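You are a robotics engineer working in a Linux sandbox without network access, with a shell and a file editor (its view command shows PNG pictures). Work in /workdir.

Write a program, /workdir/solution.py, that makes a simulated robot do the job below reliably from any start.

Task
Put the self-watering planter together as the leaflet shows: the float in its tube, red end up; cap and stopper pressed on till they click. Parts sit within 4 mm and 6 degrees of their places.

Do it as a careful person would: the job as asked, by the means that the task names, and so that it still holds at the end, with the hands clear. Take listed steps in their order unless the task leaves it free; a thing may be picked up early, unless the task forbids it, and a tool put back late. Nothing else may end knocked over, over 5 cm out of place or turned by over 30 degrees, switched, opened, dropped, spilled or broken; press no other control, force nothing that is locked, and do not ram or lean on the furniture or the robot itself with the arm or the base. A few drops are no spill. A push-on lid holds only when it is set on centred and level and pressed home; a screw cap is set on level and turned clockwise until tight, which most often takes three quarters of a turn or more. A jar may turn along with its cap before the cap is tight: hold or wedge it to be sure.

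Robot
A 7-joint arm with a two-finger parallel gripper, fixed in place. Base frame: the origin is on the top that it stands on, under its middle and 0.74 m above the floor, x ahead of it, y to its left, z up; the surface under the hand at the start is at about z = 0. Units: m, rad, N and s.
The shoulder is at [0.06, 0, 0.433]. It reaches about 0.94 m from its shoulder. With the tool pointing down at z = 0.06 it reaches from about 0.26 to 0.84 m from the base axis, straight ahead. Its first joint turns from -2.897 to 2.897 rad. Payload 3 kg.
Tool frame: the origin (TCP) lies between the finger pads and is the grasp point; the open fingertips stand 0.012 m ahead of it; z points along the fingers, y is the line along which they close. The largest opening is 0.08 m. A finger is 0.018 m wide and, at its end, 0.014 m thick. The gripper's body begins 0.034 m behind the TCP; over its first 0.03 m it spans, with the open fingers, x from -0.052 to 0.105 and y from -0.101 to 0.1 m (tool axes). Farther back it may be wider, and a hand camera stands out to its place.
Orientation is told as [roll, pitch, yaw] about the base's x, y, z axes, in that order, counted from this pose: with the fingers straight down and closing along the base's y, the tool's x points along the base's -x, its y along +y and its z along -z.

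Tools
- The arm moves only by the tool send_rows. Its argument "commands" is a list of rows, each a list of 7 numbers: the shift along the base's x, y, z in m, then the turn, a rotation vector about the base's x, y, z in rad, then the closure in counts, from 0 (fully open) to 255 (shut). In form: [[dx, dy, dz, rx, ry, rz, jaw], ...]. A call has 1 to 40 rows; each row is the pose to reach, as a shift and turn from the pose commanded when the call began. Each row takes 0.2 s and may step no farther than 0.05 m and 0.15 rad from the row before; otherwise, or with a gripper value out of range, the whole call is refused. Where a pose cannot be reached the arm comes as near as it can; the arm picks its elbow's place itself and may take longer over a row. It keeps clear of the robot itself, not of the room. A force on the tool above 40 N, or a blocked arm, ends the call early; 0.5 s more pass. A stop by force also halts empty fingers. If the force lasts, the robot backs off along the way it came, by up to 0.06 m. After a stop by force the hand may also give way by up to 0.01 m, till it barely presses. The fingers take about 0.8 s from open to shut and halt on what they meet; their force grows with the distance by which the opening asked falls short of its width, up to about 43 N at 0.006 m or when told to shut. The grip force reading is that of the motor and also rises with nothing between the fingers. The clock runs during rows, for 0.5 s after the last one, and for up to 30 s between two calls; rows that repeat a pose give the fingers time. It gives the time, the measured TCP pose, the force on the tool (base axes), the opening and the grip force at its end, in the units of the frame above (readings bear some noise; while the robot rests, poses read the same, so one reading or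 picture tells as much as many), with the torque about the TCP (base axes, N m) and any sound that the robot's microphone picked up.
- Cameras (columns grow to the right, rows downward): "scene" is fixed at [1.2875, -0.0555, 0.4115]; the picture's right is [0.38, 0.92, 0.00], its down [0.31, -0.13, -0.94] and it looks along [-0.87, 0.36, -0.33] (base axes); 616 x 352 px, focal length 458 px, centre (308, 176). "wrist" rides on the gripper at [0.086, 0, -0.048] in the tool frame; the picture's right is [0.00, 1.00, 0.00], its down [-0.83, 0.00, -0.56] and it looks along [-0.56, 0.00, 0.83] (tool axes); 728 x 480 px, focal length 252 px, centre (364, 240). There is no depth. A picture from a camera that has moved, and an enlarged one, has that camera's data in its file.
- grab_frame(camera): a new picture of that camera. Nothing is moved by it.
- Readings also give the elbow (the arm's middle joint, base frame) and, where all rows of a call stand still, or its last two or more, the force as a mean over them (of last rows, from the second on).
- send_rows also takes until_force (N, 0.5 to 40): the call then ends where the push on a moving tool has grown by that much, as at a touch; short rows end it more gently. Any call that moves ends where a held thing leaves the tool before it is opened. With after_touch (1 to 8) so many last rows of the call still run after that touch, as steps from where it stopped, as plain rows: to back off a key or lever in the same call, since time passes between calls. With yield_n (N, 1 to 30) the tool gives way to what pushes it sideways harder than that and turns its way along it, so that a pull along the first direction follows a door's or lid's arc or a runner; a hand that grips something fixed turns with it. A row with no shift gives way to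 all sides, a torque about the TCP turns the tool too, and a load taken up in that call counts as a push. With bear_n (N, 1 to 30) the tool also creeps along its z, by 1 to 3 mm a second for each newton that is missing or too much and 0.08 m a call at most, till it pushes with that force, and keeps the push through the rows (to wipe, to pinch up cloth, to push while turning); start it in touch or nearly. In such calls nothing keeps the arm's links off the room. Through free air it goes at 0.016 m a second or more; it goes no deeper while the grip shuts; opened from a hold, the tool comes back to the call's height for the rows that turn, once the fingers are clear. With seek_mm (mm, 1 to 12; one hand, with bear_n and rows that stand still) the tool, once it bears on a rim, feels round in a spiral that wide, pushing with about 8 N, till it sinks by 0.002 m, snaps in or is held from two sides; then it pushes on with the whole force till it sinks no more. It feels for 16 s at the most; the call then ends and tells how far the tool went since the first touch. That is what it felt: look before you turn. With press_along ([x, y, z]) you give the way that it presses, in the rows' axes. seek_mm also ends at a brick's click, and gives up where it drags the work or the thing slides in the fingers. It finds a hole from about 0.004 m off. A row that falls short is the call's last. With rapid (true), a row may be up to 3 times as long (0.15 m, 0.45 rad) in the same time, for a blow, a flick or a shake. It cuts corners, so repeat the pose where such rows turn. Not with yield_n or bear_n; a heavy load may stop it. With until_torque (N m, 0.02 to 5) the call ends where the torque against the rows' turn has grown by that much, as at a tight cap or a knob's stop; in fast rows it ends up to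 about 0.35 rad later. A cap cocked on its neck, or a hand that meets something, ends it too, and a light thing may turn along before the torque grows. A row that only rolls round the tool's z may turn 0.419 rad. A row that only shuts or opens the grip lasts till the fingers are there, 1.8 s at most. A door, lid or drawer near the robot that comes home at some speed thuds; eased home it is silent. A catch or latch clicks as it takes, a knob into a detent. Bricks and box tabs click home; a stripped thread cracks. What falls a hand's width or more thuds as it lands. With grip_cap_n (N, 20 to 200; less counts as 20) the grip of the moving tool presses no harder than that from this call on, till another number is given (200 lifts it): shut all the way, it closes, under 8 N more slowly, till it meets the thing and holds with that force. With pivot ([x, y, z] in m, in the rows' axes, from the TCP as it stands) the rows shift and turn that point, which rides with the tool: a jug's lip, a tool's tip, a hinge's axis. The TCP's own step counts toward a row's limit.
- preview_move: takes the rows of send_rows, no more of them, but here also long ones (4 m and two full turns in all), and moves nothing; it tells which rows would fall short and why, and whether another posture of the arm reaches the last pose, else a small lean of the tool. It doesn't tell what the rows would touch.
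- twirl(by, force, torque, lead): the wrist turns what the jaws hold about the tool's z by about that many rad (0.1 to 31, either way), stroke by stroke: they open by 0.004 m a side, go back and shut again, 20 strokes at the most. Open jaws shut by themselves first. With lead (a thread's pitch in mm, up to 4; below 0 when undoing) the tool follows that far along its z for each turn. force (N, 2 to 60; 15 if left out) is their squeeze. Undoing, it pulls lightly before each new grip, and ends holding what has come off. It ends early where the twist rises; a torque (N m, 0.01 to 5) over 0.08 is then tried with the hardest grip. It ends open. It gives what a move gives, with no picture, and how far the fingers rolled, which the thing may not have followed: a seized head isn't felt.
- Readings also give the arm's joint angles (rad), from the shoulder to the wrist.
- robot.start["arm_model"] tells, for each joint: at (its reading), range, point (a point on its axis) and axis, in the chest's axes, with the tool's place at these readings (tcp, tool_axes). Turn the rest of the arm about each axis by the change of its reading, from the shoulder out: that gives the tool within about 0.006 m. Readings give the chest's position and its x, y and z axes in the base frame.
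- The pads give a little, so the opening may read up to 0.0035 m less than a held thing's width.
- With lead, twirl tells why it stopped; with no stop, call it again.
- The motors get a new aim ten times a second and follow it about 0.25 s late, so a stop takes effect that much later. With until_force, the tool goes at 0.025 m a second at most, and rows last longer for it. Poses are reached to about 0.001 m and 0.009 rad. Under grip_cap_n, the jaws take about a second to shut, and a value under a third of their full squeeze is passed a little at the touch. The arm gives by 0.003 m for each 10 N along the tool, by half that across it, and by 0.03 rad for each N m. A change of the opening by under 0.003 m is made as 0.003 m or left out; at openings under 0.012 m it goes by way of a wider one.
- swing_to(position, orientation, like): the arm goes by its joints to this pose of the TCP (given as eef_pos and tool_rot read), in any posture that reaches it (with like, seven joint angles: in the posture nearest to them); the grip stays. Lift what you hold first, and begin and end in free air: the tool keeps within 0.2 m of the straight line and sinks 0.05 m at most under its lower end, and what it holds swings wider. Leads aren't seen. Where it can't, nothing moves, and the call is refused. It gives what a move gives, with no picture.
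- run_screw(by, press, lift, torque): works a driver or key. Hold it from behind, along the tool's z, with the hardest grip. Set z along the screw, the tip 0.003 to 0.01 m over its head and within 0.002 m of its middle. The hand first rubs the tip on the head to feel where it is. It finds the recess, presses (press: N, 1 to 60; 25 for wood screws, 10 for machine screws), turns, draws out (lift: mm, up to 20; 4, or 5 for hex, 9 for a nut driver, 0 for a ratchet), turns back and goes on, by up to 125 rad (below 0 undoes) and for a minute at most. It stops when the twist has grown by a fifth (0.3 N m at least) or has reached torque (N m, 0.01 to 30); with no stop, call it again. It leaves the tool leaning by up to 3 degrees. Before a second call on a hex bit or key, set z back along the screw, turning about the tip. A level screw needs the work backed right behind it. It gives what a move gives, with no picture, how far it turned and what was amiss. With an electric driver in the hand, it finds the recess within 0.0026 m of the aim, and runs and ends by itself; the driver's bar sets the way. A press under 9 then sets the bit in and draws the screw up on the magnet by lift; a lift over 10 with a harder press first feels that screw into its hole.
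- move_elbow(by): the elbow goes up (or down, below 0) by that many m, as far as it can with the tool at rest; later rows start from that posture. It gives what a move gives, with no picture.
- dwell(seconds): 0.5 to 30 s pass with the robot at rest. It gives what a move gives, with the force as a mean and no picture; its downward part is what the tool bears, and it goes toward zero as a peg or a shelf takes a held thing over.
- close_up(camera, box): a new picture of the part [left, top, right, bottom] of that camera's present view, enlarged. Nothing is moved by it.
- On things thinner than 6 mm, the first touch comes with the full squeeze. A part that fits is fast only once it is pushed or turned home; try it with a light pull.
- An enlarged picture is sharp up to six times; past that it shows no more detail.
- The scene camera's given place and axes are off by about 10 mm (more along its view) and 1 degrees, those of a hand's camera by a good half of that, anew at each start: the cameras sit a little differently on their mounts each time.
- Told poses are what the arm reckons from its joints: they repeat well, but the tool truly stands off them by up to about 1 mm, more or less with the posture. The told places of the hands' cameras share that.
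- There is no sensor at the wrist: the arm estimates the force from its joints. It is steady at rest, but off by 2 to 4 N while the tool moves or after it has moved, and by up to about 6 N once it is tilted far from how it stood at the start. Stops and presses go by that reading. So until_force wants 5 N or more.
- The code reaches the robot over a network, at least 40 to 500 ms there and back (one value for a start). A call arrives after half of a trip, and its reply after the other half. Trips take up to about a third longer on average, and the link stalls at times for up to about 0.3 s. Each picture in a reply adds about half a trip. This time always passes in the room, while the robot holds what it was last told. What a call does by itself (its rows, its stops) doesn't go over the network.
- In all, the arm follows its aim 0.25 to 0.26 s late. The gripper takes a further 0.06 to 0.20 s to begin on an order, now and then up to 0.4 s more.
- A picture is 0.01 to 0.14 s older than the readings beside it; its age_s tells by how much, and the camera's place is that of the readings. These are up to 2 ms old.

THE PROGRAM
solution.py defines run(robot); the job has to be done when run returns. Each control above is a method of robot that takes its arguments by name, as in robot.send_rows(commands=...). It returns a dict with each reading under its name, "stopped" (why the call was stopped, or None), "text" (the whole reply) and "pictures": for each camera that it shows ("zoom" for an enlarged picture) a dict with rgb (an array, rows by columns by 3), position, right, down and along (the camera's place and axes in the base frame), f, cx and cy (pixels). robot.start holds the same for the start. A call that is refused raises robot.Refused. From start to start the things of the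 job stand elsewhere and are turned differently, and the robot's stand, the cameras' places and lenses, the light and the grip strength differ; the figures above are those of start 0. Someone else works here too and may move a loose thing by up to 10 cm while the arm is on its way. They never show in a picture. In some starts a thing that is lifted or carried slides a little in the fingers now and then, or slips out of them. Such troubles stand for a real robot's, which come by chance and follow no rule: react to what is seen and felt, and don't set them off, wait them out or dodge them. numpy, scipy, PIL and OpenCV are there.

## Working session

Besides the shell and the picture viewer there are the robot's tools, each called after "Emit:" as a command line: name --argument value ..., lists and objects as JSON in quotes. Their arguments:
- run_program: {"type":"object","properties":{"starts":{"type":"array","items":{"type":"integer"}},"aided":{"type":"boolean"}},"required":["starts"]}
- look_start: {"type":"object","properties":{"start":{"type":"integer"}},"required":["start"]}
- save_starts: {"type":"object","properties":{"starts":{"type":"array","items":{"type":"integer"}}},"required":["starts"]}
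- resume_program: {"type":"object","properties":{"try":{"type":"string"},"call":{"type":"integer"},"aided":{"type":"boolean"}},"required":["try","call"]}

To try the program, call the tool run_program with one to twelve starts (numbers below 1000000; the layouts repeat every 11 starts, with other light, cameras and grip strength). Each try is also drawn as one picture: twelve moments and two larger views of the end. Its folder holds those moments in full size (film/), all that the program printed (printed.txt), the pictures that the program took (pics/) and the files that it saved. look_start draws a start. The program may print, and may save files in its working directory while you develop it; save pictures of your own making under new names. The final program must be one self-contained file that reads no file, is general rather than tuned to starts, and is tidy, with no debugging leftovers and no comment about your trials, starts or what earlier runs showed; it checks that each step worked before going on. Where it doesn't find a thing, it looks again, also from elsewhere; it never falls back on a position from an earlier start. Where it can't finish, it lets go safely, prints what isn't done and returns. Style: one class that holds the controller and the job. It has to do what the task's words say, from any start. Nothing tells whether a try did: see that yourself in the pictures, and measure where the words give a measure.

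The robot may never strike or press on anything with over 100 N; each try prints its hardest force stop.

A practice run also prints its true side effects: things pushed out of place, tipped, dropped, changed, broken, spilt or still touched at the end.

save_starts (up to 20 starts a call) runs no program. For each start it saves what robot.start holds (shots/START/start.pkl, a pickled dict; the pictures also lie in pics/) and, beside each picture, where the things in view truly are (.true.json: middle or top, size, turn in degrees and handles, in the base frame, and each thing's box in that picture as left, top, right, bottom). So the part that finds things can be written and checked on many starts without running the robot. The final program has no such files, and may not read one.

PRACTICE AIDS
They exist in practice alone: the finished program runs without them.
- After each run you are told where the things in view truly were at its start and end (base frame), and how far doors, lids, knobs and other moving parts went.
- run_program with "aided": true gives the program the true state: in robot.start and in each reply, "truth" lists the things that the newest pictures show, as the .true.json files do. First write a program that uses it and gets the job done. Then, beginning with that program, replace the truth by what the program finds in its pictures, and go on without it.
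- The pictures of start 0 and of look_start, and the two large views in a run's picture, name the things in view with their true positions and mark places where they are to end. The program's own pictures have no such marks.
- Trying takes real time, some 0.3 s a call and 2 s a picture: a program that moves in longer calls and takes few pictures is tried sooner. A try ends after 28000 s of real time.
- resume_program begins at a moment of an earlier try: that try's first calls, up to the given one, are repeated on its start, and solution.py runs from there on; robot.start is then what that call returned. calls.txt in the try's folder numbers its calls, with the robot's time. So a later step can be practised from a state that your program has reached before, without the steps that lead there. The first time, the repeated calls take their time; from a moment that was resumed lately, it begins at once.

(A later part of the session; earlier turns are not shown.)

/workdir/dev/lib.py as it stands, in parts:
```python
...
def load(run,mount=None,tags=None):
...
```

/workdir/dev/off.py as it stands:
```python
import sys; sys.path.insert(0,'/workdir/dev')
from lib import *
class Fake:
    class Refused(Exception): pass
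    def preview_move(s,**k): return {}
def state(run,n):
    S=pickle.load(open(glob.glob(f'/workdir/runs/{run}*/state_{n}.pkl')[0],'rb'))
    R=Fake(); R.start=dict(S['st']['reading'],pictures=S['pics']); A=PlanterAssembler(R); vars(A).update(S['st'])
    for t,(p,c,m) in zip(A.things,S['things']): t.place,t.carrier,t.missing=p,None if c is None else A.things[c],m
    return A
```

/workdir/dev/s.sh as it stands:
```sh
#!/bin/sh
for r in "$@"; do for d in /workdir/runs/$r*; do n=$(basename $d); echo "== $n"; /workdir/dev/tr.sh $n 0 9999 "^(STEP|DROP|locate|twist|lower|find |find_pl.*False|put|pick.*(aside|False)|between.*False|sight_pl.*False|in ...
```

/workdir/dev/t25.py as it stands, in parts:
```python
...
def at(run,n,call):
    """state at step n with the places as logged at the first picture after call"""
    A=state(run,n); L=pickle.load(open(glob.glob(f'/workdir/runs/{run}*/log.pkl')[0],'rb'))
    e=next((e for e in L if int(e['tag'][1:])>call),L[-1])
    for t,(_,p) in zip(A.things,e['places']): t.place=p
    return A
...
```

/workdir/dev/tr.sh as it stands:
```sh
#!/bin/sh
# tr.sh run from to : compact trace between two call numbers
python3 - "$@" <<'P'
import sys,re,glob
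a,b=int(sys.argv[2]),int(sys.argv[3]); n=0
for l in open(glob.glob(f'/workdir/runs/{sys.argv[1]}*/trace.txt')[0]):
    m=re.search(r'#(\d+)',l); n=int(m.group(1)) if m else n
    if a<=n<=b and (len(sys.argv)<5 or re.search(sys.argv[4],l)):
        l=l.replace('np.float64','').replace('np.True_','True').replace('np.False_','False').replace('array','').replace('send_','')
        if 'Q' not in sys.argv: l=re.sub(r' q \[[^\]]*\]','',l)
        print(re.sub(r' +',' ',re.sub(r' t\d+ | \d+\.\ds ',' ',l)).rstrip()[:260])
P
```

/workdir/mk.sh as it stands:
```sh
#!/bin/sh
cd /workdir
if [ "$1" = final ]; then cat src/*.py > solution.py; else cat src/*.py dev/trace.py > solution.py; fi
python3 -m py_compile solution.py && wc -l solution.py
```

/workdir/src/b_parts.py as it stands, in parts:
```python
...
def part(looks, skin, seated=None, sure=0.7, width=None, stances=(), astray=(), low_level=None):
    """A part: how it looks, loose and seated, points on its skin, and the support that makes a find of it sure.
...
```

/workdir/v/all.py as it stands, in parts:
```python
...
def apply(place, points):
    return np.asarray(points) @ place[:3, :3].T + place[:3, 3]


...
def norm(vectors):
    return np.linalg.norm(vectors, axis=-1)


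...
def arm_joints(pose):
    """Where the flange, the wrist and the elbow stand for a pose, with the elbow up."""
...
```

```bash
cd /workdir; ./mk.sh; cat dev/lib.py | head -40; cat dev/show.py; time python3 dev/t25.py 2>&1 | cut -c1-900
```

```text
1764 solution.py
import pickle,glob,sys,time,os,json
src=''.join(open(f).read() for f in sorted(glob.glob('/workdir/src/*.py')))
exec(compile(src,'/workdir/v/all.py','exec'),globals()); open('/workdir/v/all.py','w').write(src)
np.set_printoptions(precision=3,suppress=True,linewidth=170)
NAMES={'planter trough':TROUGH,'planter deck':DECK,'filler stopper':STOPPER,'gauge tube':TUBE,'gauge float':FLOAT,'gauge cap':CAP,'net basket':BASKET,'seedling plug':SEEDLING,'seedling board':BOARD}
PARTS={p.name:p for p in NAMES.values()}
def load(run,mount=None,tags=None):
    L=pickle.load(open(glob.glob(f'/workdir/runs/{run}*/log.pkl')[0],'rb')); out={}; gains=None
    for e in L:
        p=e['pics'].get('zoom') or e['pics'].get('wrist')
        if p is None or 'scene' in e['pics']: continue
        if gains is None and 'gains' not in e: gains=colour_cast(p['rgb'])
        if tags and e['tag'] not in tags: continue
        if isinstance(p['rgb'],bytes): p['rgb']=cv2.imdecode(np.frombuffer(p['rgb'],'u1'),1)
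        T=frame(e['pos'],Rotation.from_euler('xyz',e['rot']).as_matrix()@FINGERS_DOWN)
        v=screened(make_view(p,e.get('gains',gains),e['mount'] if mount is None else mount),[(T,finger_boxes(e['gap'])),(np.eye(4),[MOUNTING_PLATE,POLE])]); v.truth=e['truth']; v.tool=T; v.gap=e['gap']; v.e=e
        tag=e['tag']
        while tag in out: tag+="'"
        out[tag]=v
    return out
def true_places(v,part):
    return [upright(t['centre'][0],t['centre'][1],t['foot_top_z'][0],np.radians(t['yaw'])) for t in v.truth if NAMES.get(t['name']) is part]
def draw(v,items,im=None):
    im=np.ascontiguousarray(np.clip(v.rgb,0,255).astype('u1')) if im is None else im
    for part,place in items:
        for u in project(v,outline(v,part,place).points): cv2.circle(im,tuple(np.round(u*16).astype(int).tolist()),int(10*v.grain),(255,0,255),-1,cv2.LINE_AA,4)
    return im
def fit(i,w=728,h=480):
    s=min(w/i.shape[1],h/i.shape[0]); i=cv2.resize(i,None,fx=s,fy=s,interpolation=cv2.INTER_AREA)[:h,:w]; o=np.zeros((h,w,3),'u1'); o[:i.shape[0],:i.shape[1]]=i; return o
def sheet(ims,cols,scale=1,out='/workdir/v/a.png'):
    ims=[fit(i,int(728*scale),int(480*scale)) for i in ims]
    while len(ims)%cols: ims.append(ims[0]*0)
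    cv2.imwrite(out,np.vstack([np.hstack(ims[i:i+cols]) for i in range(0,len(ims),cols)])[:,:,::-1])
exec(open('/workdir/dev/lib.py').read())
# show.py run cols scale call...   (outlines as believed before the picture)
run,cols,scale=sys.argv[1],int(sys.argv[2]),float(sys.argv[3]); tags=['c'+t for t in sys.argv[4:]]
V=load(run,tags=tags); ims=[]
for t in tags:
    v=V[t]; e=v.e
    items=[(PARTS[n],p) for n,p in e['places'] if p is not None and n!='board' and local(v.eye,p[:3,3])[2]>0.03]
    if e['held']: items.append((PARTS[e['held']],v.tool@e['grasp']))
    im=draw(v,[] if os.environ.get('RAW') else items); cv2.putText(im,t,(5,25),0,0.8,(255,0,0),2); ims.append(im)
sheet(ims,cols,scale)
basket [0.669 0.3   0.034] [ 0.935 -0.234  0.267] grips 38 holds 0
   -0.2/-0.9:s0.0,r-20,o-15 -0.2/-0.7:s0.0,r-9,o3 -0.2/-0.5:s0.0,r-12,o4 -0.2/-0.3:s0.0,r-8,o4 -0.2/-0.1:s0.0,r-6,o4 -0.2/0.1:s0.0,r-6,o4 -0.2/0.3:s0.5,r-6,o4 -0.2/0.5:s1.2,r-10,o4 -0.2/0.7:s1.9,r-18,o4 -0.2/0.9:s2.6,r-17,o4 2.9/-0.8:s2.2,r-17,o-3 2.9/-0.6:s1.5,r-14,o4 2.9/-0.4:s0.8,r-8,o4 2.9/-0.2:s0.2,r-8,o4 2.9/0.0:s0.0,r-11,o4 2.9/0.2:s0.0,r-7,o4 2.9/0.4:s0.0,r-7,o4 2.9/0.6:s0.0,r-7,o4 2.9/0.8:s0.0,r-12,o-0
   seat [0.056 0.   ] 0.0 rel 0 plan None 0
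   seat [0.517 0.089] 0.0 rel 0 plan None 0
   seat [0.592 0.089] 0.0 rel 0 plan None 0
   seat [0.517 0.089] 1.3 rel 0 plan None 0
   seat [0.592 0.089] 1.3 rel 0 plan None 0
   seat [0.517 0.089] 1.3 rel 0 plan None 0
   seat [0.592 0.089] 1.3 rel 0 plan None 0
seedling [0.744 0.293 0.029] [-0.267 -0.957  0.114] grips 72 holds 0
   4.4/-0.8:s2.8,r-18,o-18 4.4/-0.6:s2.1,r-18,o1 -1.8/-0.4:s1.5,r-13,o4 -1.8/-0.2:s1.3,r-4,o4 -1.8/-0.0:s1.2,r-1,o4 -1.8/0.2:s1.1,r-3,o3 -1.8/0.4:s1.1,r-3,o-1 -1.8/0.6:s1.0,r-7,o-7 -1.8/0.8:s0.9,r-8,o-8 1.3/-0.9:s0.0,r-19,o-19 1.3/-0.7:s0.0,r-8,o-8 1.3/-0.5:s0.0,r-5,o-5 1.3/-0.3:s0.0,r-3,o4 1.3/-0.1:s0.3,r-2,o4 1.3/0.1:s0.7,r-2,o4 1.3/0.3:s1.3,r-7,o4 1.3/0.5:s1.8,r-17,o4 1.3/0.7:s2.4,r-17,o2 4.4/-0.8:s3.1,r-21,o-21 4.4/-0.6:s2.5,r-18,o-2 4.4/-0.4:s1.9,r-17,o5 -1.8/-0.2:s1.4,r-10,o5 -1.8/-0.0:s1.3,r-8,o5 -1.8/0.2:s1.2,r-5,o2 -1.8/0.4:s1.1,r-10,o-10 -1.8/0.6:s1.0,r-13,o-13 -1.8/0.8:s1.0,r-10,o-10 1.3/-0.9:s0.0,r-22,o-22 1.3/-0.7:s0.0,r-9,o-3 1.3/-0.5:s0.0,r-8,o5 1.3/-0.3:s0.2,r-6,o5 1.3/-0.1:s0.6,r-4,o5 1.3/0.1:s1.0,r-10,o5 1.3/0.3:s1.6,r-13,o5 1.3/0.5:s2.2,r-18,o5 1.3/0.7:s2.8,r-17,o5
   seat [0. 0.] 0.0 rel 0 plan None 0
   seat [0.518 0.089] 0.0 rel 0 plan None 0
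   seat [0.593 0.089] 0.0 rel 0 plan None 0
   seat [0.518 0.089] 1.6 rel 0 plan None 0
   seat [0.593 0.089] 1.6 rel 0 plan None 0
   seat [0.518 0.089] 1.6 rel 0 plan None 0
   seat [0.593 0.089] 1.6 rel 0 plan None 0
stopper [0.753 0.241 0.024] [0.833 0.553 0.011] grips 36 holds 0
   0.6/-0.8:s0.0,r-24,o-24 0.6/-0.6:s0.0,r-17,o-4 0.6/-0.4:s0.0,r-17,o4 0.6/-0.2:s0.0,r-12,o4 0.6/-0.0:s0.3,r-8,o4 0.6/0.2:s1.0,r-10,o4 0.6/0.4:s1.8,r-14,o4 0.6/0.6:s2.6,r-13,o4 0.6/0.8:s3.4,r-8,o4 3.7/-0.9:s3.8,r-26,o-26 3.7/-0.7:s3.0,r-12,o-6 3.7/-0.5:s2.2,r-14,o4 3.7/-0.3:s1.4,r-14,o4 3.7/-0.1:s0.6,r-9,o4 3.7/0.1:s0.5,r-9,o4 3.7/0.3:s0.5,r-15,o4 3.7/0.5:s0.5,r-17,o4 3.7/0.7:s0.5,r-17,o4
   seat [0. 0.] 0.0 rel 0 plan None 0
   seat [0.53  0.083] 0.0 rel 0 plan None 0
   seat [0.455 0.083] 0.0 rel 0 plan None 0
   seat [0.53  0.083] 1.6 rel 0 plan None 0
   seat [0.455 0.083] 1.6 rel 0 plan None 0
   seat [0.53  0.083] 1.6 rel 0 plan None 0
   seat [0.455 0.083] 1.6 rel 0 plan None 0
seedling [0.691 0.305 0.029] [-0.97  -0.219  0.104] grips 72 holds 4
   3.4/-0.8:s2.9,r-18,o-18 3.4/-0.6:s2.1,r-5,o2 3.4/-0.4:s1.3,r-4,o4 3.4/-0.2:s0.5,r-9,o4 3.4/-0.0:s0.0,r-10,o4 3.4/0.2:s0.0,r-10,o2 3.4/0.4:s0.0,r-7,o-1 3.4/0.6:s0.0,r-7,o-7 3.4/0.8:s0.0,r-8,o-8 0.2/-0.9:s0.0,r-21,o-21 0.2/-0.7:s0.0,r-8,o-8 0.2/-0.5:s0.0,r-6,o-5 0.2/-0.3:s0.0,r-8,o4 0.2/-0.1:s0.0,r-10,o4 0.2/0.1:s0.1,r-10,o4 0.2/0.3:s0.9,r-8,o4 0.2/0.5:s1.7,r0,o4 0.2/0.7:s2.5,r1,o2 3.4/-0.8:s3.4,r-22,o-21 3.4/-0.6:s2.5,r-9,o-1 3.4/-0.4:s1.7,r-11,o5 3.4/-0.2:s0.9,r-10,o5 3.4/-0.0:s0.2,r-4,o5 3.4/0.2:s0.0,r-10,o2 3.4/0.4:s0.0,r-10,o-10 3.4/0.6:s0.0,r-13,o-13 3.4/0.8:s0.0,r-10,o-10 0.2/-0.9:s0.0,r-24,o-24 0.2/-0.7:s0.0,r-9,o-4 0.2/-0.5:s0.0,r-10,o5 0.2/-0.3:s0.0,r-10,o5 0.2/-0.1:s0.0,r-9,o5 0.2/0.1:s0.6,r2,o5 0.2/0.3:s1.3,r5,o5 0.2/0.5:s2.1,r5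,o5 0.2/0.7:s3.0,r-18,o5
   seat [0. 0.] 0.0 rel 0 plan None 0
   seat [0.497 0.091] 0.0 rel 0 plan None 0
   seat [0.572 0.091] 0.0 rel 0 plan None 0
   seat [0.497 0.091] 1.6 rel 0 plan None 0
   seat [0.572 0.091] 1.6 rel 0 plan None 0
   seat [0.497 0.091] 1.6 rel 0 plan None 0
   seat [0.572 0.091] 1.6 rel 0 plan None 0
real	0m11.275s
user	0m11.391s
sys	0m0.067s
```

```bash
cd /workdir; dev/s.sh 029 | sed 's/ #\([0-9]*[a-z]*:\)/\n#\1/g' | cut -c1-700; ls runs/029_start0 runs/029_start0/film
```

```text
== 029_start0

#27deck: DROP deck 2 L 0.41 [0.211 0.319 0.048] 16 L 0.88 [0.209 0.317 0.051] 18 find #66  deck err[-0.3 -0.7 0. ] dyaw-0.4 tilt17.9/18 [ 0.3 0.7 -0.9]
#84stopper: DROP stopper 18 L 0.68 [0.553 0.285 0.069] 16 find #108  stopper err[-1.6 -2. -8.4] tilt16.2/138 False[ 0.9 -0.5 8.8] False[ 2.8 -1.1 8.7] [ 0. -0. 2.5] put_aside #186 L 0.87 [0.516 0.096 0.015] 89 find #199  stopper err[-0.4 -0.9 0.3] tilt89.4/94 [ 0.1 0.2 -1.1]
#218tube: DROP tube 1 L 0.51 [0.645 0.235 0.06 ] 3 L 0.3 [0.655 0.278 0.061] 0 L 0.3 [0.656 0.214 0.086] 148 find #272  tube err[ 0.5 -0.4 -0.8] tilt3.3/0 [ 0.5 0.5 -0.7]
#289float: DROP float 1 L 0.85 [0.706 0.233 0.053] 0 find #313  float err[ 0.6 -0.8 0. ] [-0.5 -0.1 31.2]
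#330cap: DROP cap 4 L 0.94 [0.772 0.233 0.016] 0 find #354  cap err[ 0.1 -1.3 0. ] sight_planter #366 False deck err[ 1. -1. -0.] dyaw-0.5 sight_planter #372 False deck err[ 1. -1. -0.] dyaw-0.5 [ 0.1 0.4 -0.2]
#378basket: DROP basket 4 L 0.58 [0.669 0.3 0.034] 74 L 0.15 [0.722 0.315 0.034] 107 L 0.22 [ 0.377 0.358 -0.003] 93 find #432  basket err[ 0.4 -1.1 0.7] tilt74.5/74 noplan pick #432 False basket L 0.78 [0.724 0.315 0.032] 0 find #446  basket err[ 0.4 -1.2 0. ] sight_planter #458 False deck err[ 0.6 -0.6 -0. ] dyaw-0.4 [ 0.4 0.3 -0.1]
#469basket: noplan pick #469 False basket noplan pick #469 False basket
#469seedling: L 0.75 [0.775 0.314 0.056] 0 find #491  seedling err[ 0.5 -1.2 0.2] dyaw0.0 #498 [0.774 0.317 0.084] [ 3.14 0.68 -0.01] gap 0.0546 F [-0.6 0.7 -1.0] 7 row 14: the arm was blocked forearm on something outside L 0.77 [0.775 0.31 0.056] 0 find #513  seedling err[-0. -1.5 0.2] dyaw0.2 #520 [0.78 0.31 0.079] [-3.11 0.68 -0.01] gap 0.0546 F [-0.4 0.3 -1.8] 7 row 15: the arm was blocked forearm on something outside L 0.77 [0.775 0.307 0.055] 0 find #535  seedling err[ 0.8 -0.8 -0.8] dyaw0.4 tilt0.5/0 DROP seedling 2 L 0.6 [0.744 0.293 0.029] 83 find #559  seedling err[ 0.6 -1.9 -0.4] dyaw51.5 tilt83.4/84 noplan pick #559 False seedling [ 0.4 -0.4 5. ] inspect #577  seedling err[ 1.6 -
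#586seedling: 
FAIL basket
FAIL seedling
== 029_start10

#27deck: DROP deck 5 L 0.84 [0.173 0.31 0.048] 17 find #54  deck err[-1.6 -0.4 -0. ] dyaw-180.0 tilt17.0/17 [0.1 0.7 0.1]
#72stopper: DROP stopper 3 L 0.9 [0.834 0.232 0.021] 0 find #97  stopper err[-0.6 -0.5 -0. ] [ 0.5 -0.2 -1.1]
#116tube: DROP tube 4 L 0.39 [0.584 0.24 0.062] 151 L 0.32 [0.585 0.245 0.059] 148 L 0.43 [0.58 0.245 0.053] 29 L 0.2 [0.626 0.24 0.024] 86 find #176  tube err[-3.9 0.6 -3.6] tilt29.4/34 False[ 1.1 -1.7 51.1] False[ 3.2 -2.2 53. ] [ 0.3 0.7 -1.4] put_aside #257 L 0.21 [0.582 0.25 0.015] 86 L 0.73 [0.492 0.093 0.052] 0 find #279  tube err[-1. -0.2 0. ] False[ 1. -1.5 54.8] False[ 4.1 -1.2 55.9] [0.5 0.1 3.7] put_aside #357 L 0.22 [0.581 0.265 0.015] 86 L 0.74 [0.501 0.092 0.052] 0 find #379  tube err[-1.3 -0.4 0. ] False[ 1.5 -2.2 54.6] False[ 3.7 -1.7 55.4] [0.7 0.3 0.5] put_aside #457 L 0.25 [0.582 0.264 0.015] 86 L 0.67 [0.498 0.092 0.052] 0 find #479  tube err[-1.3 -0. 0. ] False[ 0.9 -1.
#1060float:
#1060cap:
#1060basket: L 0.83 [0.645 0.286 0.032] 0 find #1078  basket err[-0.2 -1. 0. ] L 0.78 [0.645 0.286 0.032] 0 find #1092  basket err[-0.4 -1.2 0. ] DROP basket 1 L 0.85 [0.645 0.285 0.032] 0 find #1115  basket err[-0.8 -1.1 0. ] [ 0.4 -0.1 0.2]
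#1132basket: [ 0.2 0.7 -1. ]
#1149seedling: DROP seedling 2 L 0.62 [0.691 0.305 0.029] 84 find #1173  seedling err[-1.8 -0.7 -0.2] dyaw-7.3 tilt84.0/84 noplan pick #1173 False seedling [0.2 0.1 4.2] inspect #1192  seedling err[-0.1 -0.8 0. ] dyaw-0.3
#1192seedling: noplan pick #1192 False seedling noplan pick #1192 False seedling 
FAIL tube
FAIL float
FAIL cap
FAIL seedling
== 029_start6

#27deck: DROP deck 2 L 0.84 [0.079 0.331 0.054] 18 find #51  deck err[-1. -0.7 0.6] dyaw-0.1 tilt18.1/18 [0.7 0.4 0.7]
#68stopper: DROP stopper 4 L 0.94 [0.753 0.241 0.024] 89 find #92  stopper err[-0. -0.3 0.3] tilt89.4/94 noplan pick #92 False stopper noplan pick #92 False stopper
#92tube: DROP tube 9 L 0.62 [0.371 0.286 0.078] 86 find #116  tube err[-2. -0.8 3.1] tilt85.9/90 between_fingers #123 False tube err[ 0.5 -0.5 3.1] tilt85.9/90 L 0.66 [0.365 0.287 0.078] 86 find #135  tube err[-8.1 0.1 3.1] tilt85.9/90 [-0.1 -0.3 2.5]
#152float: DROP float 2 L 0.73 [0.603 0.229 0.053] 0 find #176  float err[-0.6 -0.6 0. ] False[ 0.3 -0.7 107. ] False[ 3.2 -1.2 105.9] [ 0.3 -0. -1.2] put_aside #254 L 0.68 [0.532 0.079 0.044] 0 find #267  float err[-1. -0.2 0. ] False[ 1.7 -2.4 106.6] False[ 3.1 -1.5 105.2] #340 LEFT put_aside #340 L 0.76 [0.554 0.041 0.007] 91 find #353  float err[-0. -0.8 -0.1] tilt90.5/91 #365 LEFT L 0.75 [0.57 0.01 0.007] 91 find #378  float err[ 0.4 -1.8 -0.1] tilt90.5/91 sight_planter #391 False deck err[-0.5 -1. 0.5] dyaw-0.2 sight_planter #397 False deck err[-0.5 -1. 0.5] dyaw-0.2 False[ 0.7 -1.6 107.5] sight_planter #417 False deck err[-0.5 -1. 0.5] dyaw-0.2 False[ -0.3 0.8 126.1] [0.3 0.1 0.2] put
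#970cap: L 0.98 [0.698 0.237 0.016] 0 find #991  cap err[-0.4 -0.6 0. ] DROP cap 2 L 0.86 [0.723 0.236 0.016] 0 find #1017  cap err[-0.9 -0.2 0. ] noplan pick #1017 False cap noplan pick #1017 False cap
#1017basket: DROP basket 2 L 0.87 [0.533 0.308 0.032] 0 find #1041  basket err[0. 0.1 0. ] [-0.3 0.7 3. ]
#1058basket: [ 0.1 0.7 -0.8]
#1075seedling: DROP seedling 4 L 0.61 [0.594 0.394 0.02 ] 84 find #1099  seedling err[-1.1 -0.6 0.3] dyaw12.2 tilt84.1/84 noplan pick #1099 False seedling L 0.74 [0.874 0.332 0.022] 84 find #1134  seedling err[-0.9 -1. 1.6] dyaw-4.0 tilt83.7/84 noplan pick #1134 False seedling noplan pick #1134 False seedling
#1134seedling: noplan pick #1134 False seedling noplan pick #1134 False seedling noplan pick #1134 False seedling 
FAIL stopper
FAIL float
FAIL cap
FAIL seedling
FAIL seedling
runs/029_start0:
calls.txt
film
film.png
log.pkl
pics
printed.txt
solution.py
state_218.pkl
state_27.pkl
state_289.pkl
state_330.pkl
state_378.pkl
state_469.pkl
state_586.pkl
state_84.pkl
trace.txt

runs/029_start0/film:
00_0s.png
01_37s.png
02_91s.png
03_136s.png
04_200s.png
05_332s.png
06_462s.png
07_702s.png
08_824s.png
09_974s.png
10_1203s.png
11_1352s.png
```

```bash
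cd /workdir; python3 - <<'E'
import pickle
for r in ('029_start0','029_start6'):
    L=pickle.load(open(f'runs/{r}/log.pkl','rb')); print(r,[e['tag'] for e in L if (380<int(e['tag'][1:])<600 if r.endswith('0') else (70<int(e['tag'][1:])<95 or 1075<int(e['tag'][1:])))])
E
```

```text
029_start0 ['c382', 'c385', 'c392', 'c396', 'c399', 'c402', 'c405', 'c408', 'c411', 'c414', 'c417', 'c420', 'c423', 'c426', 'c429', 'c432', 'c436', 'c440', 'c443', 'c446', 'c450', 'c453', 'c458', 'c461', 'c464', 'c469', 'c474', 'c482', 'c485', 'c488', 'c491', 'c496', 'c504', 'c507', 'c510', 'c513', 'c518', 'c526', 'c529', 'c532', 'c535', 'c540', 'c549', 'c553', 'c556', 'c559', 'c564', 'c567', 'c572', 'c577', 'c586']
029_start6 ['c72', 'c75', 'c82', 'c86', 'c89', 'c92', 'c1079', 'c1082', 'c1089', 'c1093', 'c1096', 'c1099', 'c1105', 'c1109', 'c1130', 'c1134']
```

View /workdir/runs/029_start0/film/09_974s.png

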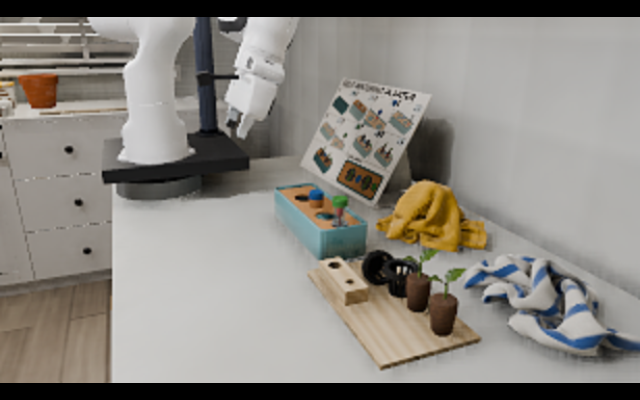

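```bash
cd /workdir; RAW=1 python3 dev/show.py 029_start0 2 1 392 396 549 553; cp v/a.png v/b.png; RAW=1 python3 dev/show.py 029_start6 2 1 82 86 1089 1130; dev/tr.sh 029_start0 486 524 | cut -c1-260
```

```text
 #487 [0.775 0.315 0.212] [2.1 0. 0. ] gap 0.0796 F [0.2, -0.4, -1.8]
 off [-0.6, 0.7, 0.4, 1.6, 4.0, 2.0]
 #490 [0.748 0.305 0.208] [ 0.26 -0.2 -0. ] gap 0.0796 F [-0.7, 1.0, -0.8]
 off [0.6, -0.7, -0.7, -3.8, -4.0, -2.0]
locate 3 3 0.75 [0.775 0.314 0.056] 0
find #491 (True, 'seedling@[0.775 0.314 0.056] err[ 0.5 -1.2 0.2] dyaw0.0 tilt0.0/0')
plan #492 ('seedling', (([0.774, 0.314, 0.067, 3.142, 0.66 , 0. ]), 0.054, ([-0.613, -0. , 0.79 ]), (5.7)))
 #493 [0.748 0.305 0.208] [ 0.26 -0.2 -0. ] gap 0.0546 F [-0.7, 1.1, -0.8]
 off [0.0, 0.0, 0.1, 0.0, 0.0, 0.0]
 #494 [0.742 0.312 0.208] [2.34 0.42 0. ] gap 0.0546 F [-0.4, 0.3, 0.1]
 off [-0.1, 0.8, 0.6, 4.3, 2.0, 3.6]
 #495 [0.74 0.314 0.11 ] [ 3.14 0.66 -0. ] gap 0.0546 F [-1.5, 1.7, -1.0]
 off [-0.1, -0.2, -0.2, -3.8, -2.0, -4.0]
refresh #496 ['basket', 'seedling', 'seedling']
 #497 [0.741 0.313 0.11 ] [ 3.14 0.66 -0. ] gap 0.0546 F [-0.9, 1.7, -0.7]
 off [0.2, -0.8, -0.0, -7.0, -2.0, -4.0]
 #498 [0.774 0.317 0.084] [ 3.14 0.68 -0.01] gap 0.0546 F [-0.6, 0.7, -1.0] 7 row 14: the arm was blocked (forearm on something outside)
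 #499 [0.774 0.317 0.084] [ 3.14 0.68 -0.01] gap 0.0546 F [-0.9, 0.8, -1.2]
 off [-0.1, 0.0, -0.2, 0.0, 0.0, 0.0]
 #500 [0.733 0.316 0.133] [-3.14 0.67 -0.01] gap 0.0546 F [0.0, 1.7, -0.2]
 off [-0.8, -0.8, -2.9, 2.2, -2.0, 2.0]
 #501 [0.733 0.316 0.132] [-3.14 0.67 -0.01] gap 0.0796 F [0.0, 1.7, -0.2]
 off [0.0, -0.1, -0.1, -1.0, -2.0, 0.0]
 #503 [0.714 0.314 0.223] [-3.14 0.4 0.01] gap 0.0796 F [-0.6, 0.1, -2.7]
 off [-0.4, -0.4, 0.1, 3.6, -2.0, 7.0]
 #506 [0.715 0.155 0.223] [-3.14 0.4 -0. ] gap 0.0796 F [-2.1, 1.6, -1.0]
 off [0.3, 0.6, 0.2, 1.6, 3.0, -2.0]
 #509 [0.774 0.31 0.212] [ 2.09 0. -0. ] gap 0.0796 F [-1.3, 1.6, -0.7]
 off [-0.1, -0.4, 0.2, -0.4, 0.0, -5.0]
 #512 [0.746 0.302 0.208] [ 0.26 -0.2 0. ] gap 0.0796 F [0.0, 0.4, -2.9]
 off [-0.6, -0.0, -0.4, -4.8, -1.0, 5.0]
locate 3 3 0.77 [0.775 0.31 0.056] 0
find #513 (True, 'seedling@[0.775 0.31 0.056] err[-0. -1.5 0.2] dyaw0.2 tilt0.0/0')
plan #514 ('seedling', (([0.773, 0.31 , 0.067, 3.18 , 0.66 , 0. ]), 0.054, ([-0.613, -0.023, 0.79 ]), (5.71)))
 #515 [0.746 0.302 0.208] [ 0.26 -0.2 0. ] gap 0.0546 F [0.0, 0.4, -2.9]
 off [0.0, 0.0, 0.1, 0.0, 0.0, 0.0]
 #516 [0.742 0.307 0.208] [2.37 0.41 0. ] gap 0.0546 F [-1.2, 0.6, -1.7]
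 off [0.3, 0.1, -0.2, 7.4, -4.8, 0.6]
 #517 [0.74 0.309 0.111] [-3.11 0.66 -0. ] gap 0.0546 F [-0.3, 0.9, -2.5]
 off [0.2, 0.3, 0.7, -8.3, 3.0, -2.0]
refresh #518 ['basket', 'seedling', 'seedling']
 #519 [0.74 0.31 0.11] [-3.11 0.66 -0. ] gap 0.0546 F [-0.5, 0.3, -2.0]
 off [-0.2, 0.2, -0.5, -5.1, 1.0, -2.0]
 #520 [0.78 0.31 0.079] [-3.11 0.68 -0.01] gap 0.0546 F [-0.4, 0.3, -1.8] 7 row 15: the arm was blocked (forearm on something outside)
 #521 [0.78 0.31 0.079] [-3.11 0.68 -0.01] gap 0.0546 F [-0.5, 0.3, -1.9]
 off [0.1, 0.0, 0.3, 0.0, 0.0, 0.0]
 #522 [0.738 0.309 0.127] [-3.11 0.67 -0. ] gap 0.0546 F [-0.8, 1.4, -0.5]
 off [-2.4, 0.2, -2.7, 2.0, -1.0, 2.0]
 #523 [0.738 0.309 0.127] [-3.11 0.67 -0. ] gap 0.0796 F [-0.8, 1.4, -0.4]
 off [0.1, -0.1, -0.1, 0.0, -2.0, 0.0]
```

View /workdir/v/b.png

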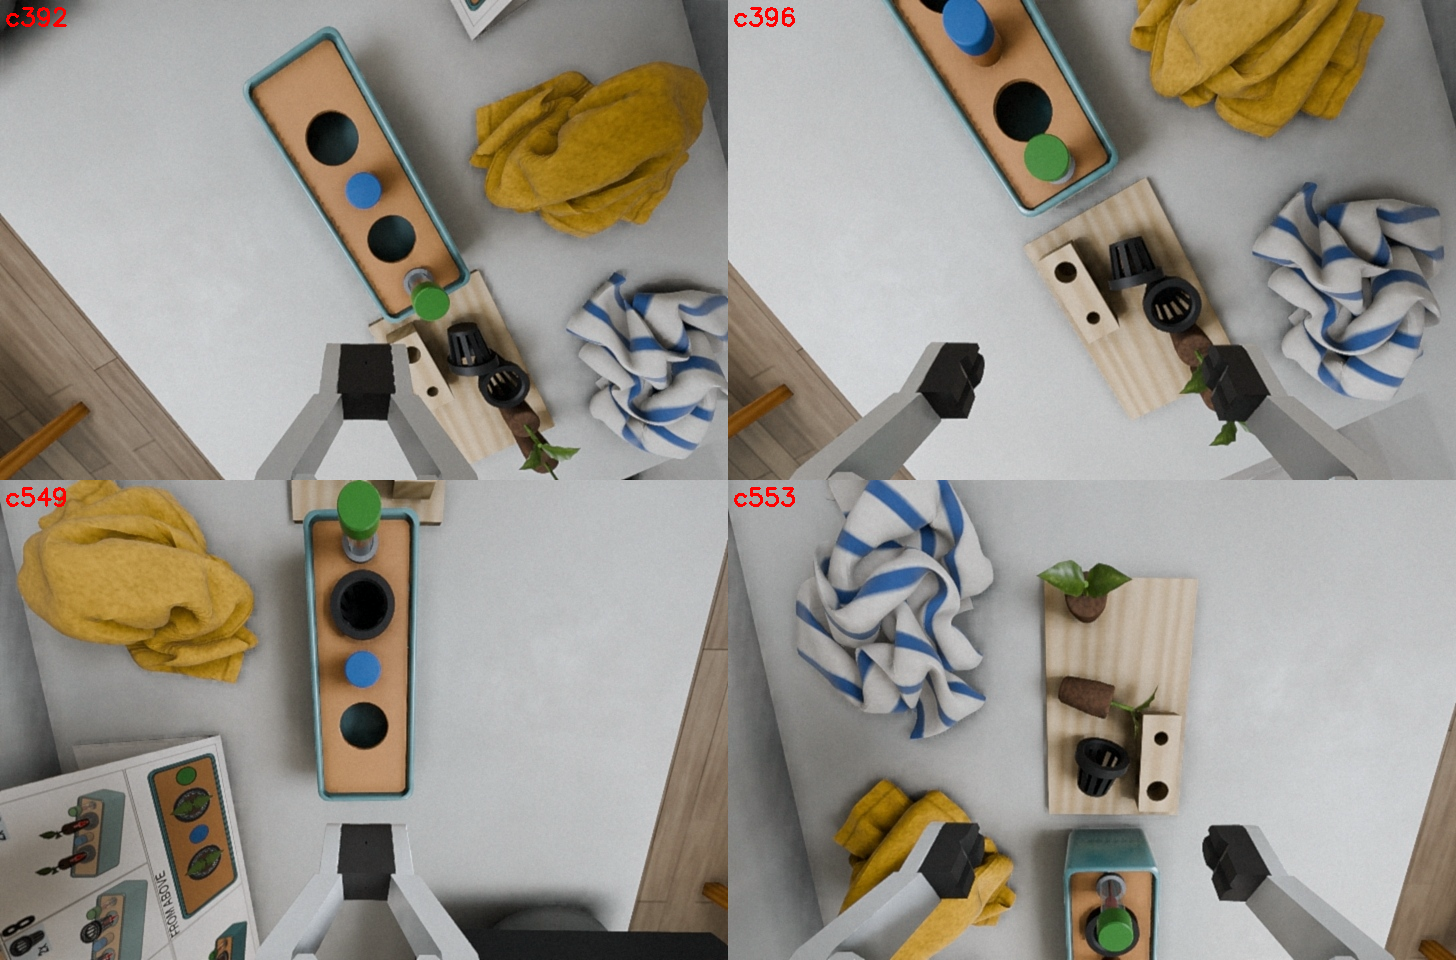

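View /workdir/v/a.png

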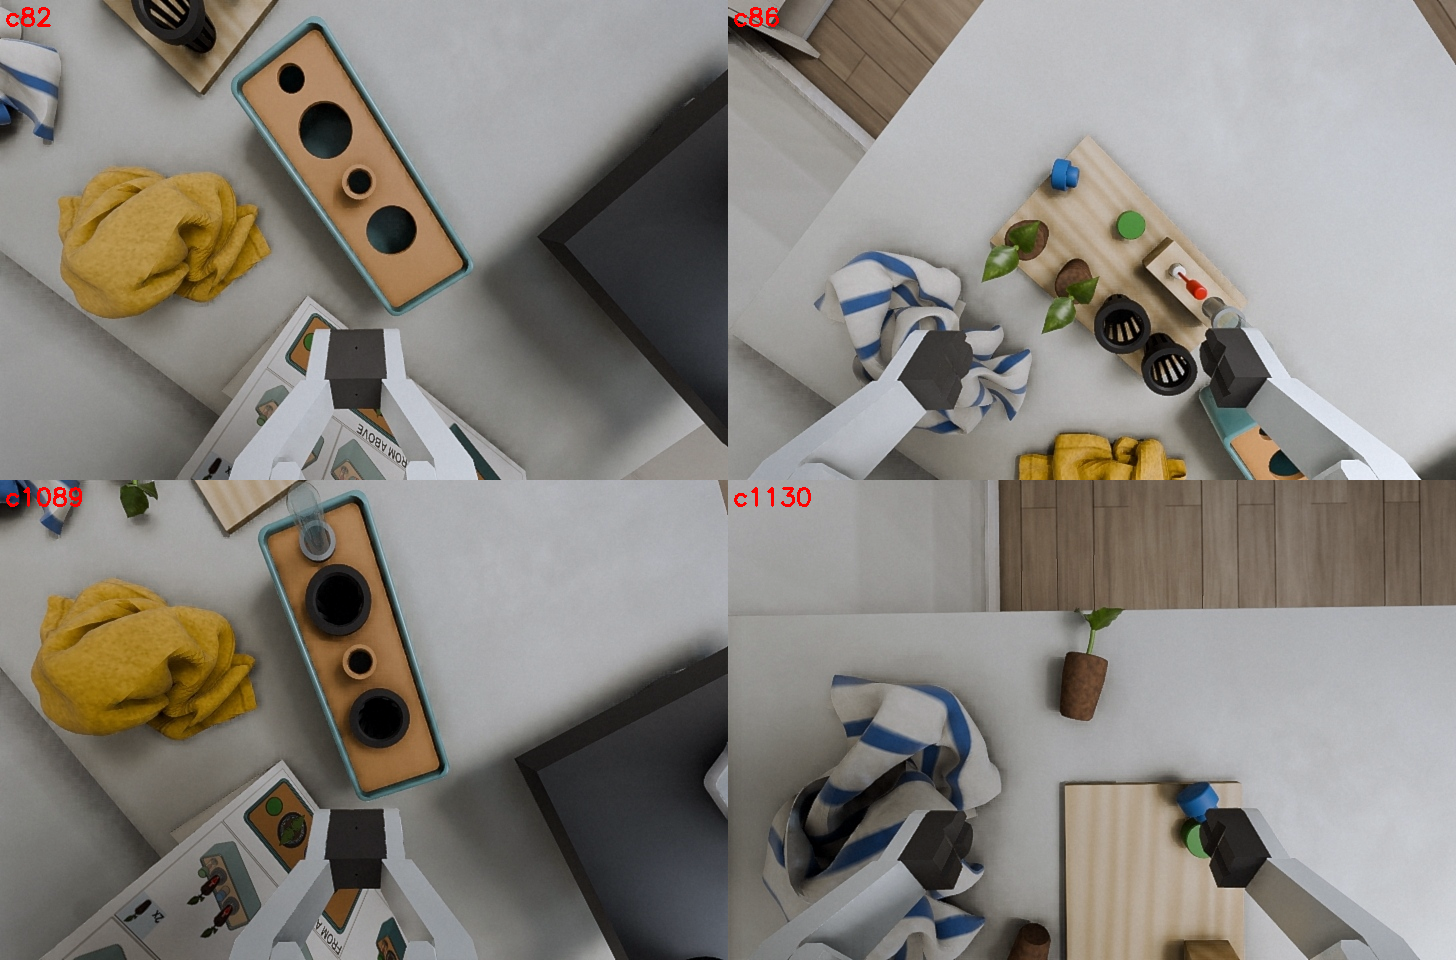

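```bash
cd /workdir/dev; cat > t26.py <<'E'
from t25 import *
A=at('029_start0',469,496)
for p in ([0.774,0.317,0.084,3.14,0.68,-0.01],[0.78,0.31,0.079,3.17,0.68,-0.01]):
    f,w,e=arm_joints(np.array(p)); print(f,w,e)
    for t in A.things:
        d=norm(apply(t.place,t.part.skin)-w).min()
        if d<0.15: print('  ',t.part.name,round(d,3),apply(t.place,t.part.skin)[norm(apply(t.place,t.part.skin)-w).argmin()]-w)
    print('   clutter',norm(A.clutter-w).min())
E
python3 t26.py; grep -n "q \[" ../runs/029_start0/trace.txt | sed -n '/#498\|#520/p' | cut -c1-220; python3 - <<'E'
import pickle
S=pickle.load(open('/workdir/shots/0/start.pkl','rb')); 
import pprint; pprint.pprint(S['arm_model'],width=200)
E
```

```text
[0.644 0.315 0.245] [0.588 0.265 0.199] [0.344 0.153 0.486]
   trough 0.129 [-0.01  -0.001 -0.129]
   deck 0.137 [-0.016 -0.001 -0.136]
   cap 0.085 [-0.024  0.01  -0.081]
   float 0.103 [-0.032  0.014 -0.097]
   tube 0.09 [-0.025  0.014 -0.085]
   basket 0.139 [-0.059  0.012 -0.125]
   clutter 0.23865151895820264
[0.65  0.304 0.24 ] [0.593 0.257 0.192] [0.348 0.148 0.48 ]
   trough 0.123 [-0.015  0.    -0.122]
   deck 0.131 [-0.021 -0.002 -0.129]
   cap 0.082 [-0.029  0.018 -0.074]
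   float 0.1 [-0.037  0.022 -0.09 ]
   tube 0.087 [-0.031  0.022 -0.078]
   basket 0.136 [-0.066  0.016 -0.118]
   clutter 0.24266518204580922
716:   #498 t1134 send_ [0.774 0.317 0.084] [ 3.14  0.68 -0.01] gap 0.0546 F [-0.6, 0.7, -1.0] q [ 0.8  1.2 -0.5  1.4 -0.2 -0.  -2.2] 7  row 14: the arm was blocked (forearm on something outside) 
743:   #520 t1184 send_ [0.78  0.31  0.079] [-3.11  0.68 -0.01] gap 0.0546 F [-0.4, 0.3, -1.8] q [ 0.7  1.2 -0.4  1.4 -0.5 -0.  -2.1] 7  row 15: the arm was blocked (forearm on something outside) 
{'at': [0.0548, -0.05341, -0.01536, 2.64574, -0.00105, 0.55013, 0.04294],
 'axis': [[0.0, 0.0, 1.0], [-0.0548, 0.9985, 0.0], [-0.0533, -0.0029, 0.9986], [-0.0395, 0.9992, 0.0008], [0.5216, 0.0213, -0.8529], [-0.0404, 0.9992, 0.0002], [-0.0009, 0.0002, -1.0]],
 'point': [[0.06, 0.0, 0.0], [0.06, 0.0, 0.0], [0.0432, -0.0009, 0.3156], [0.1255, 0.0023, 0.32], [0.3961, 0.0133, 0.0355], [0.3961, 0.0133, 0.0355], [0.4839, 0.0168, -0.0715]],
 'range': [[-2.86234, 2.86234], [-1.72788, 1.72788], [-2.86234, 2.86234], [0.10472, 3.03687], [-2.86234, 2.86234], [-0.57596, 3.12414], [-3.64774, 2.07694]],
 'slides': [False, False, False, False, False, False, False],
 'tcp': [0.4839, 0.0169, -0.1715],
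 'tool_axes': [[-1.0, 0.0025, 0.0009], [0.0025, 1.0, 0.0002], [-0.0009, 0.0002, -1.0]]}
```

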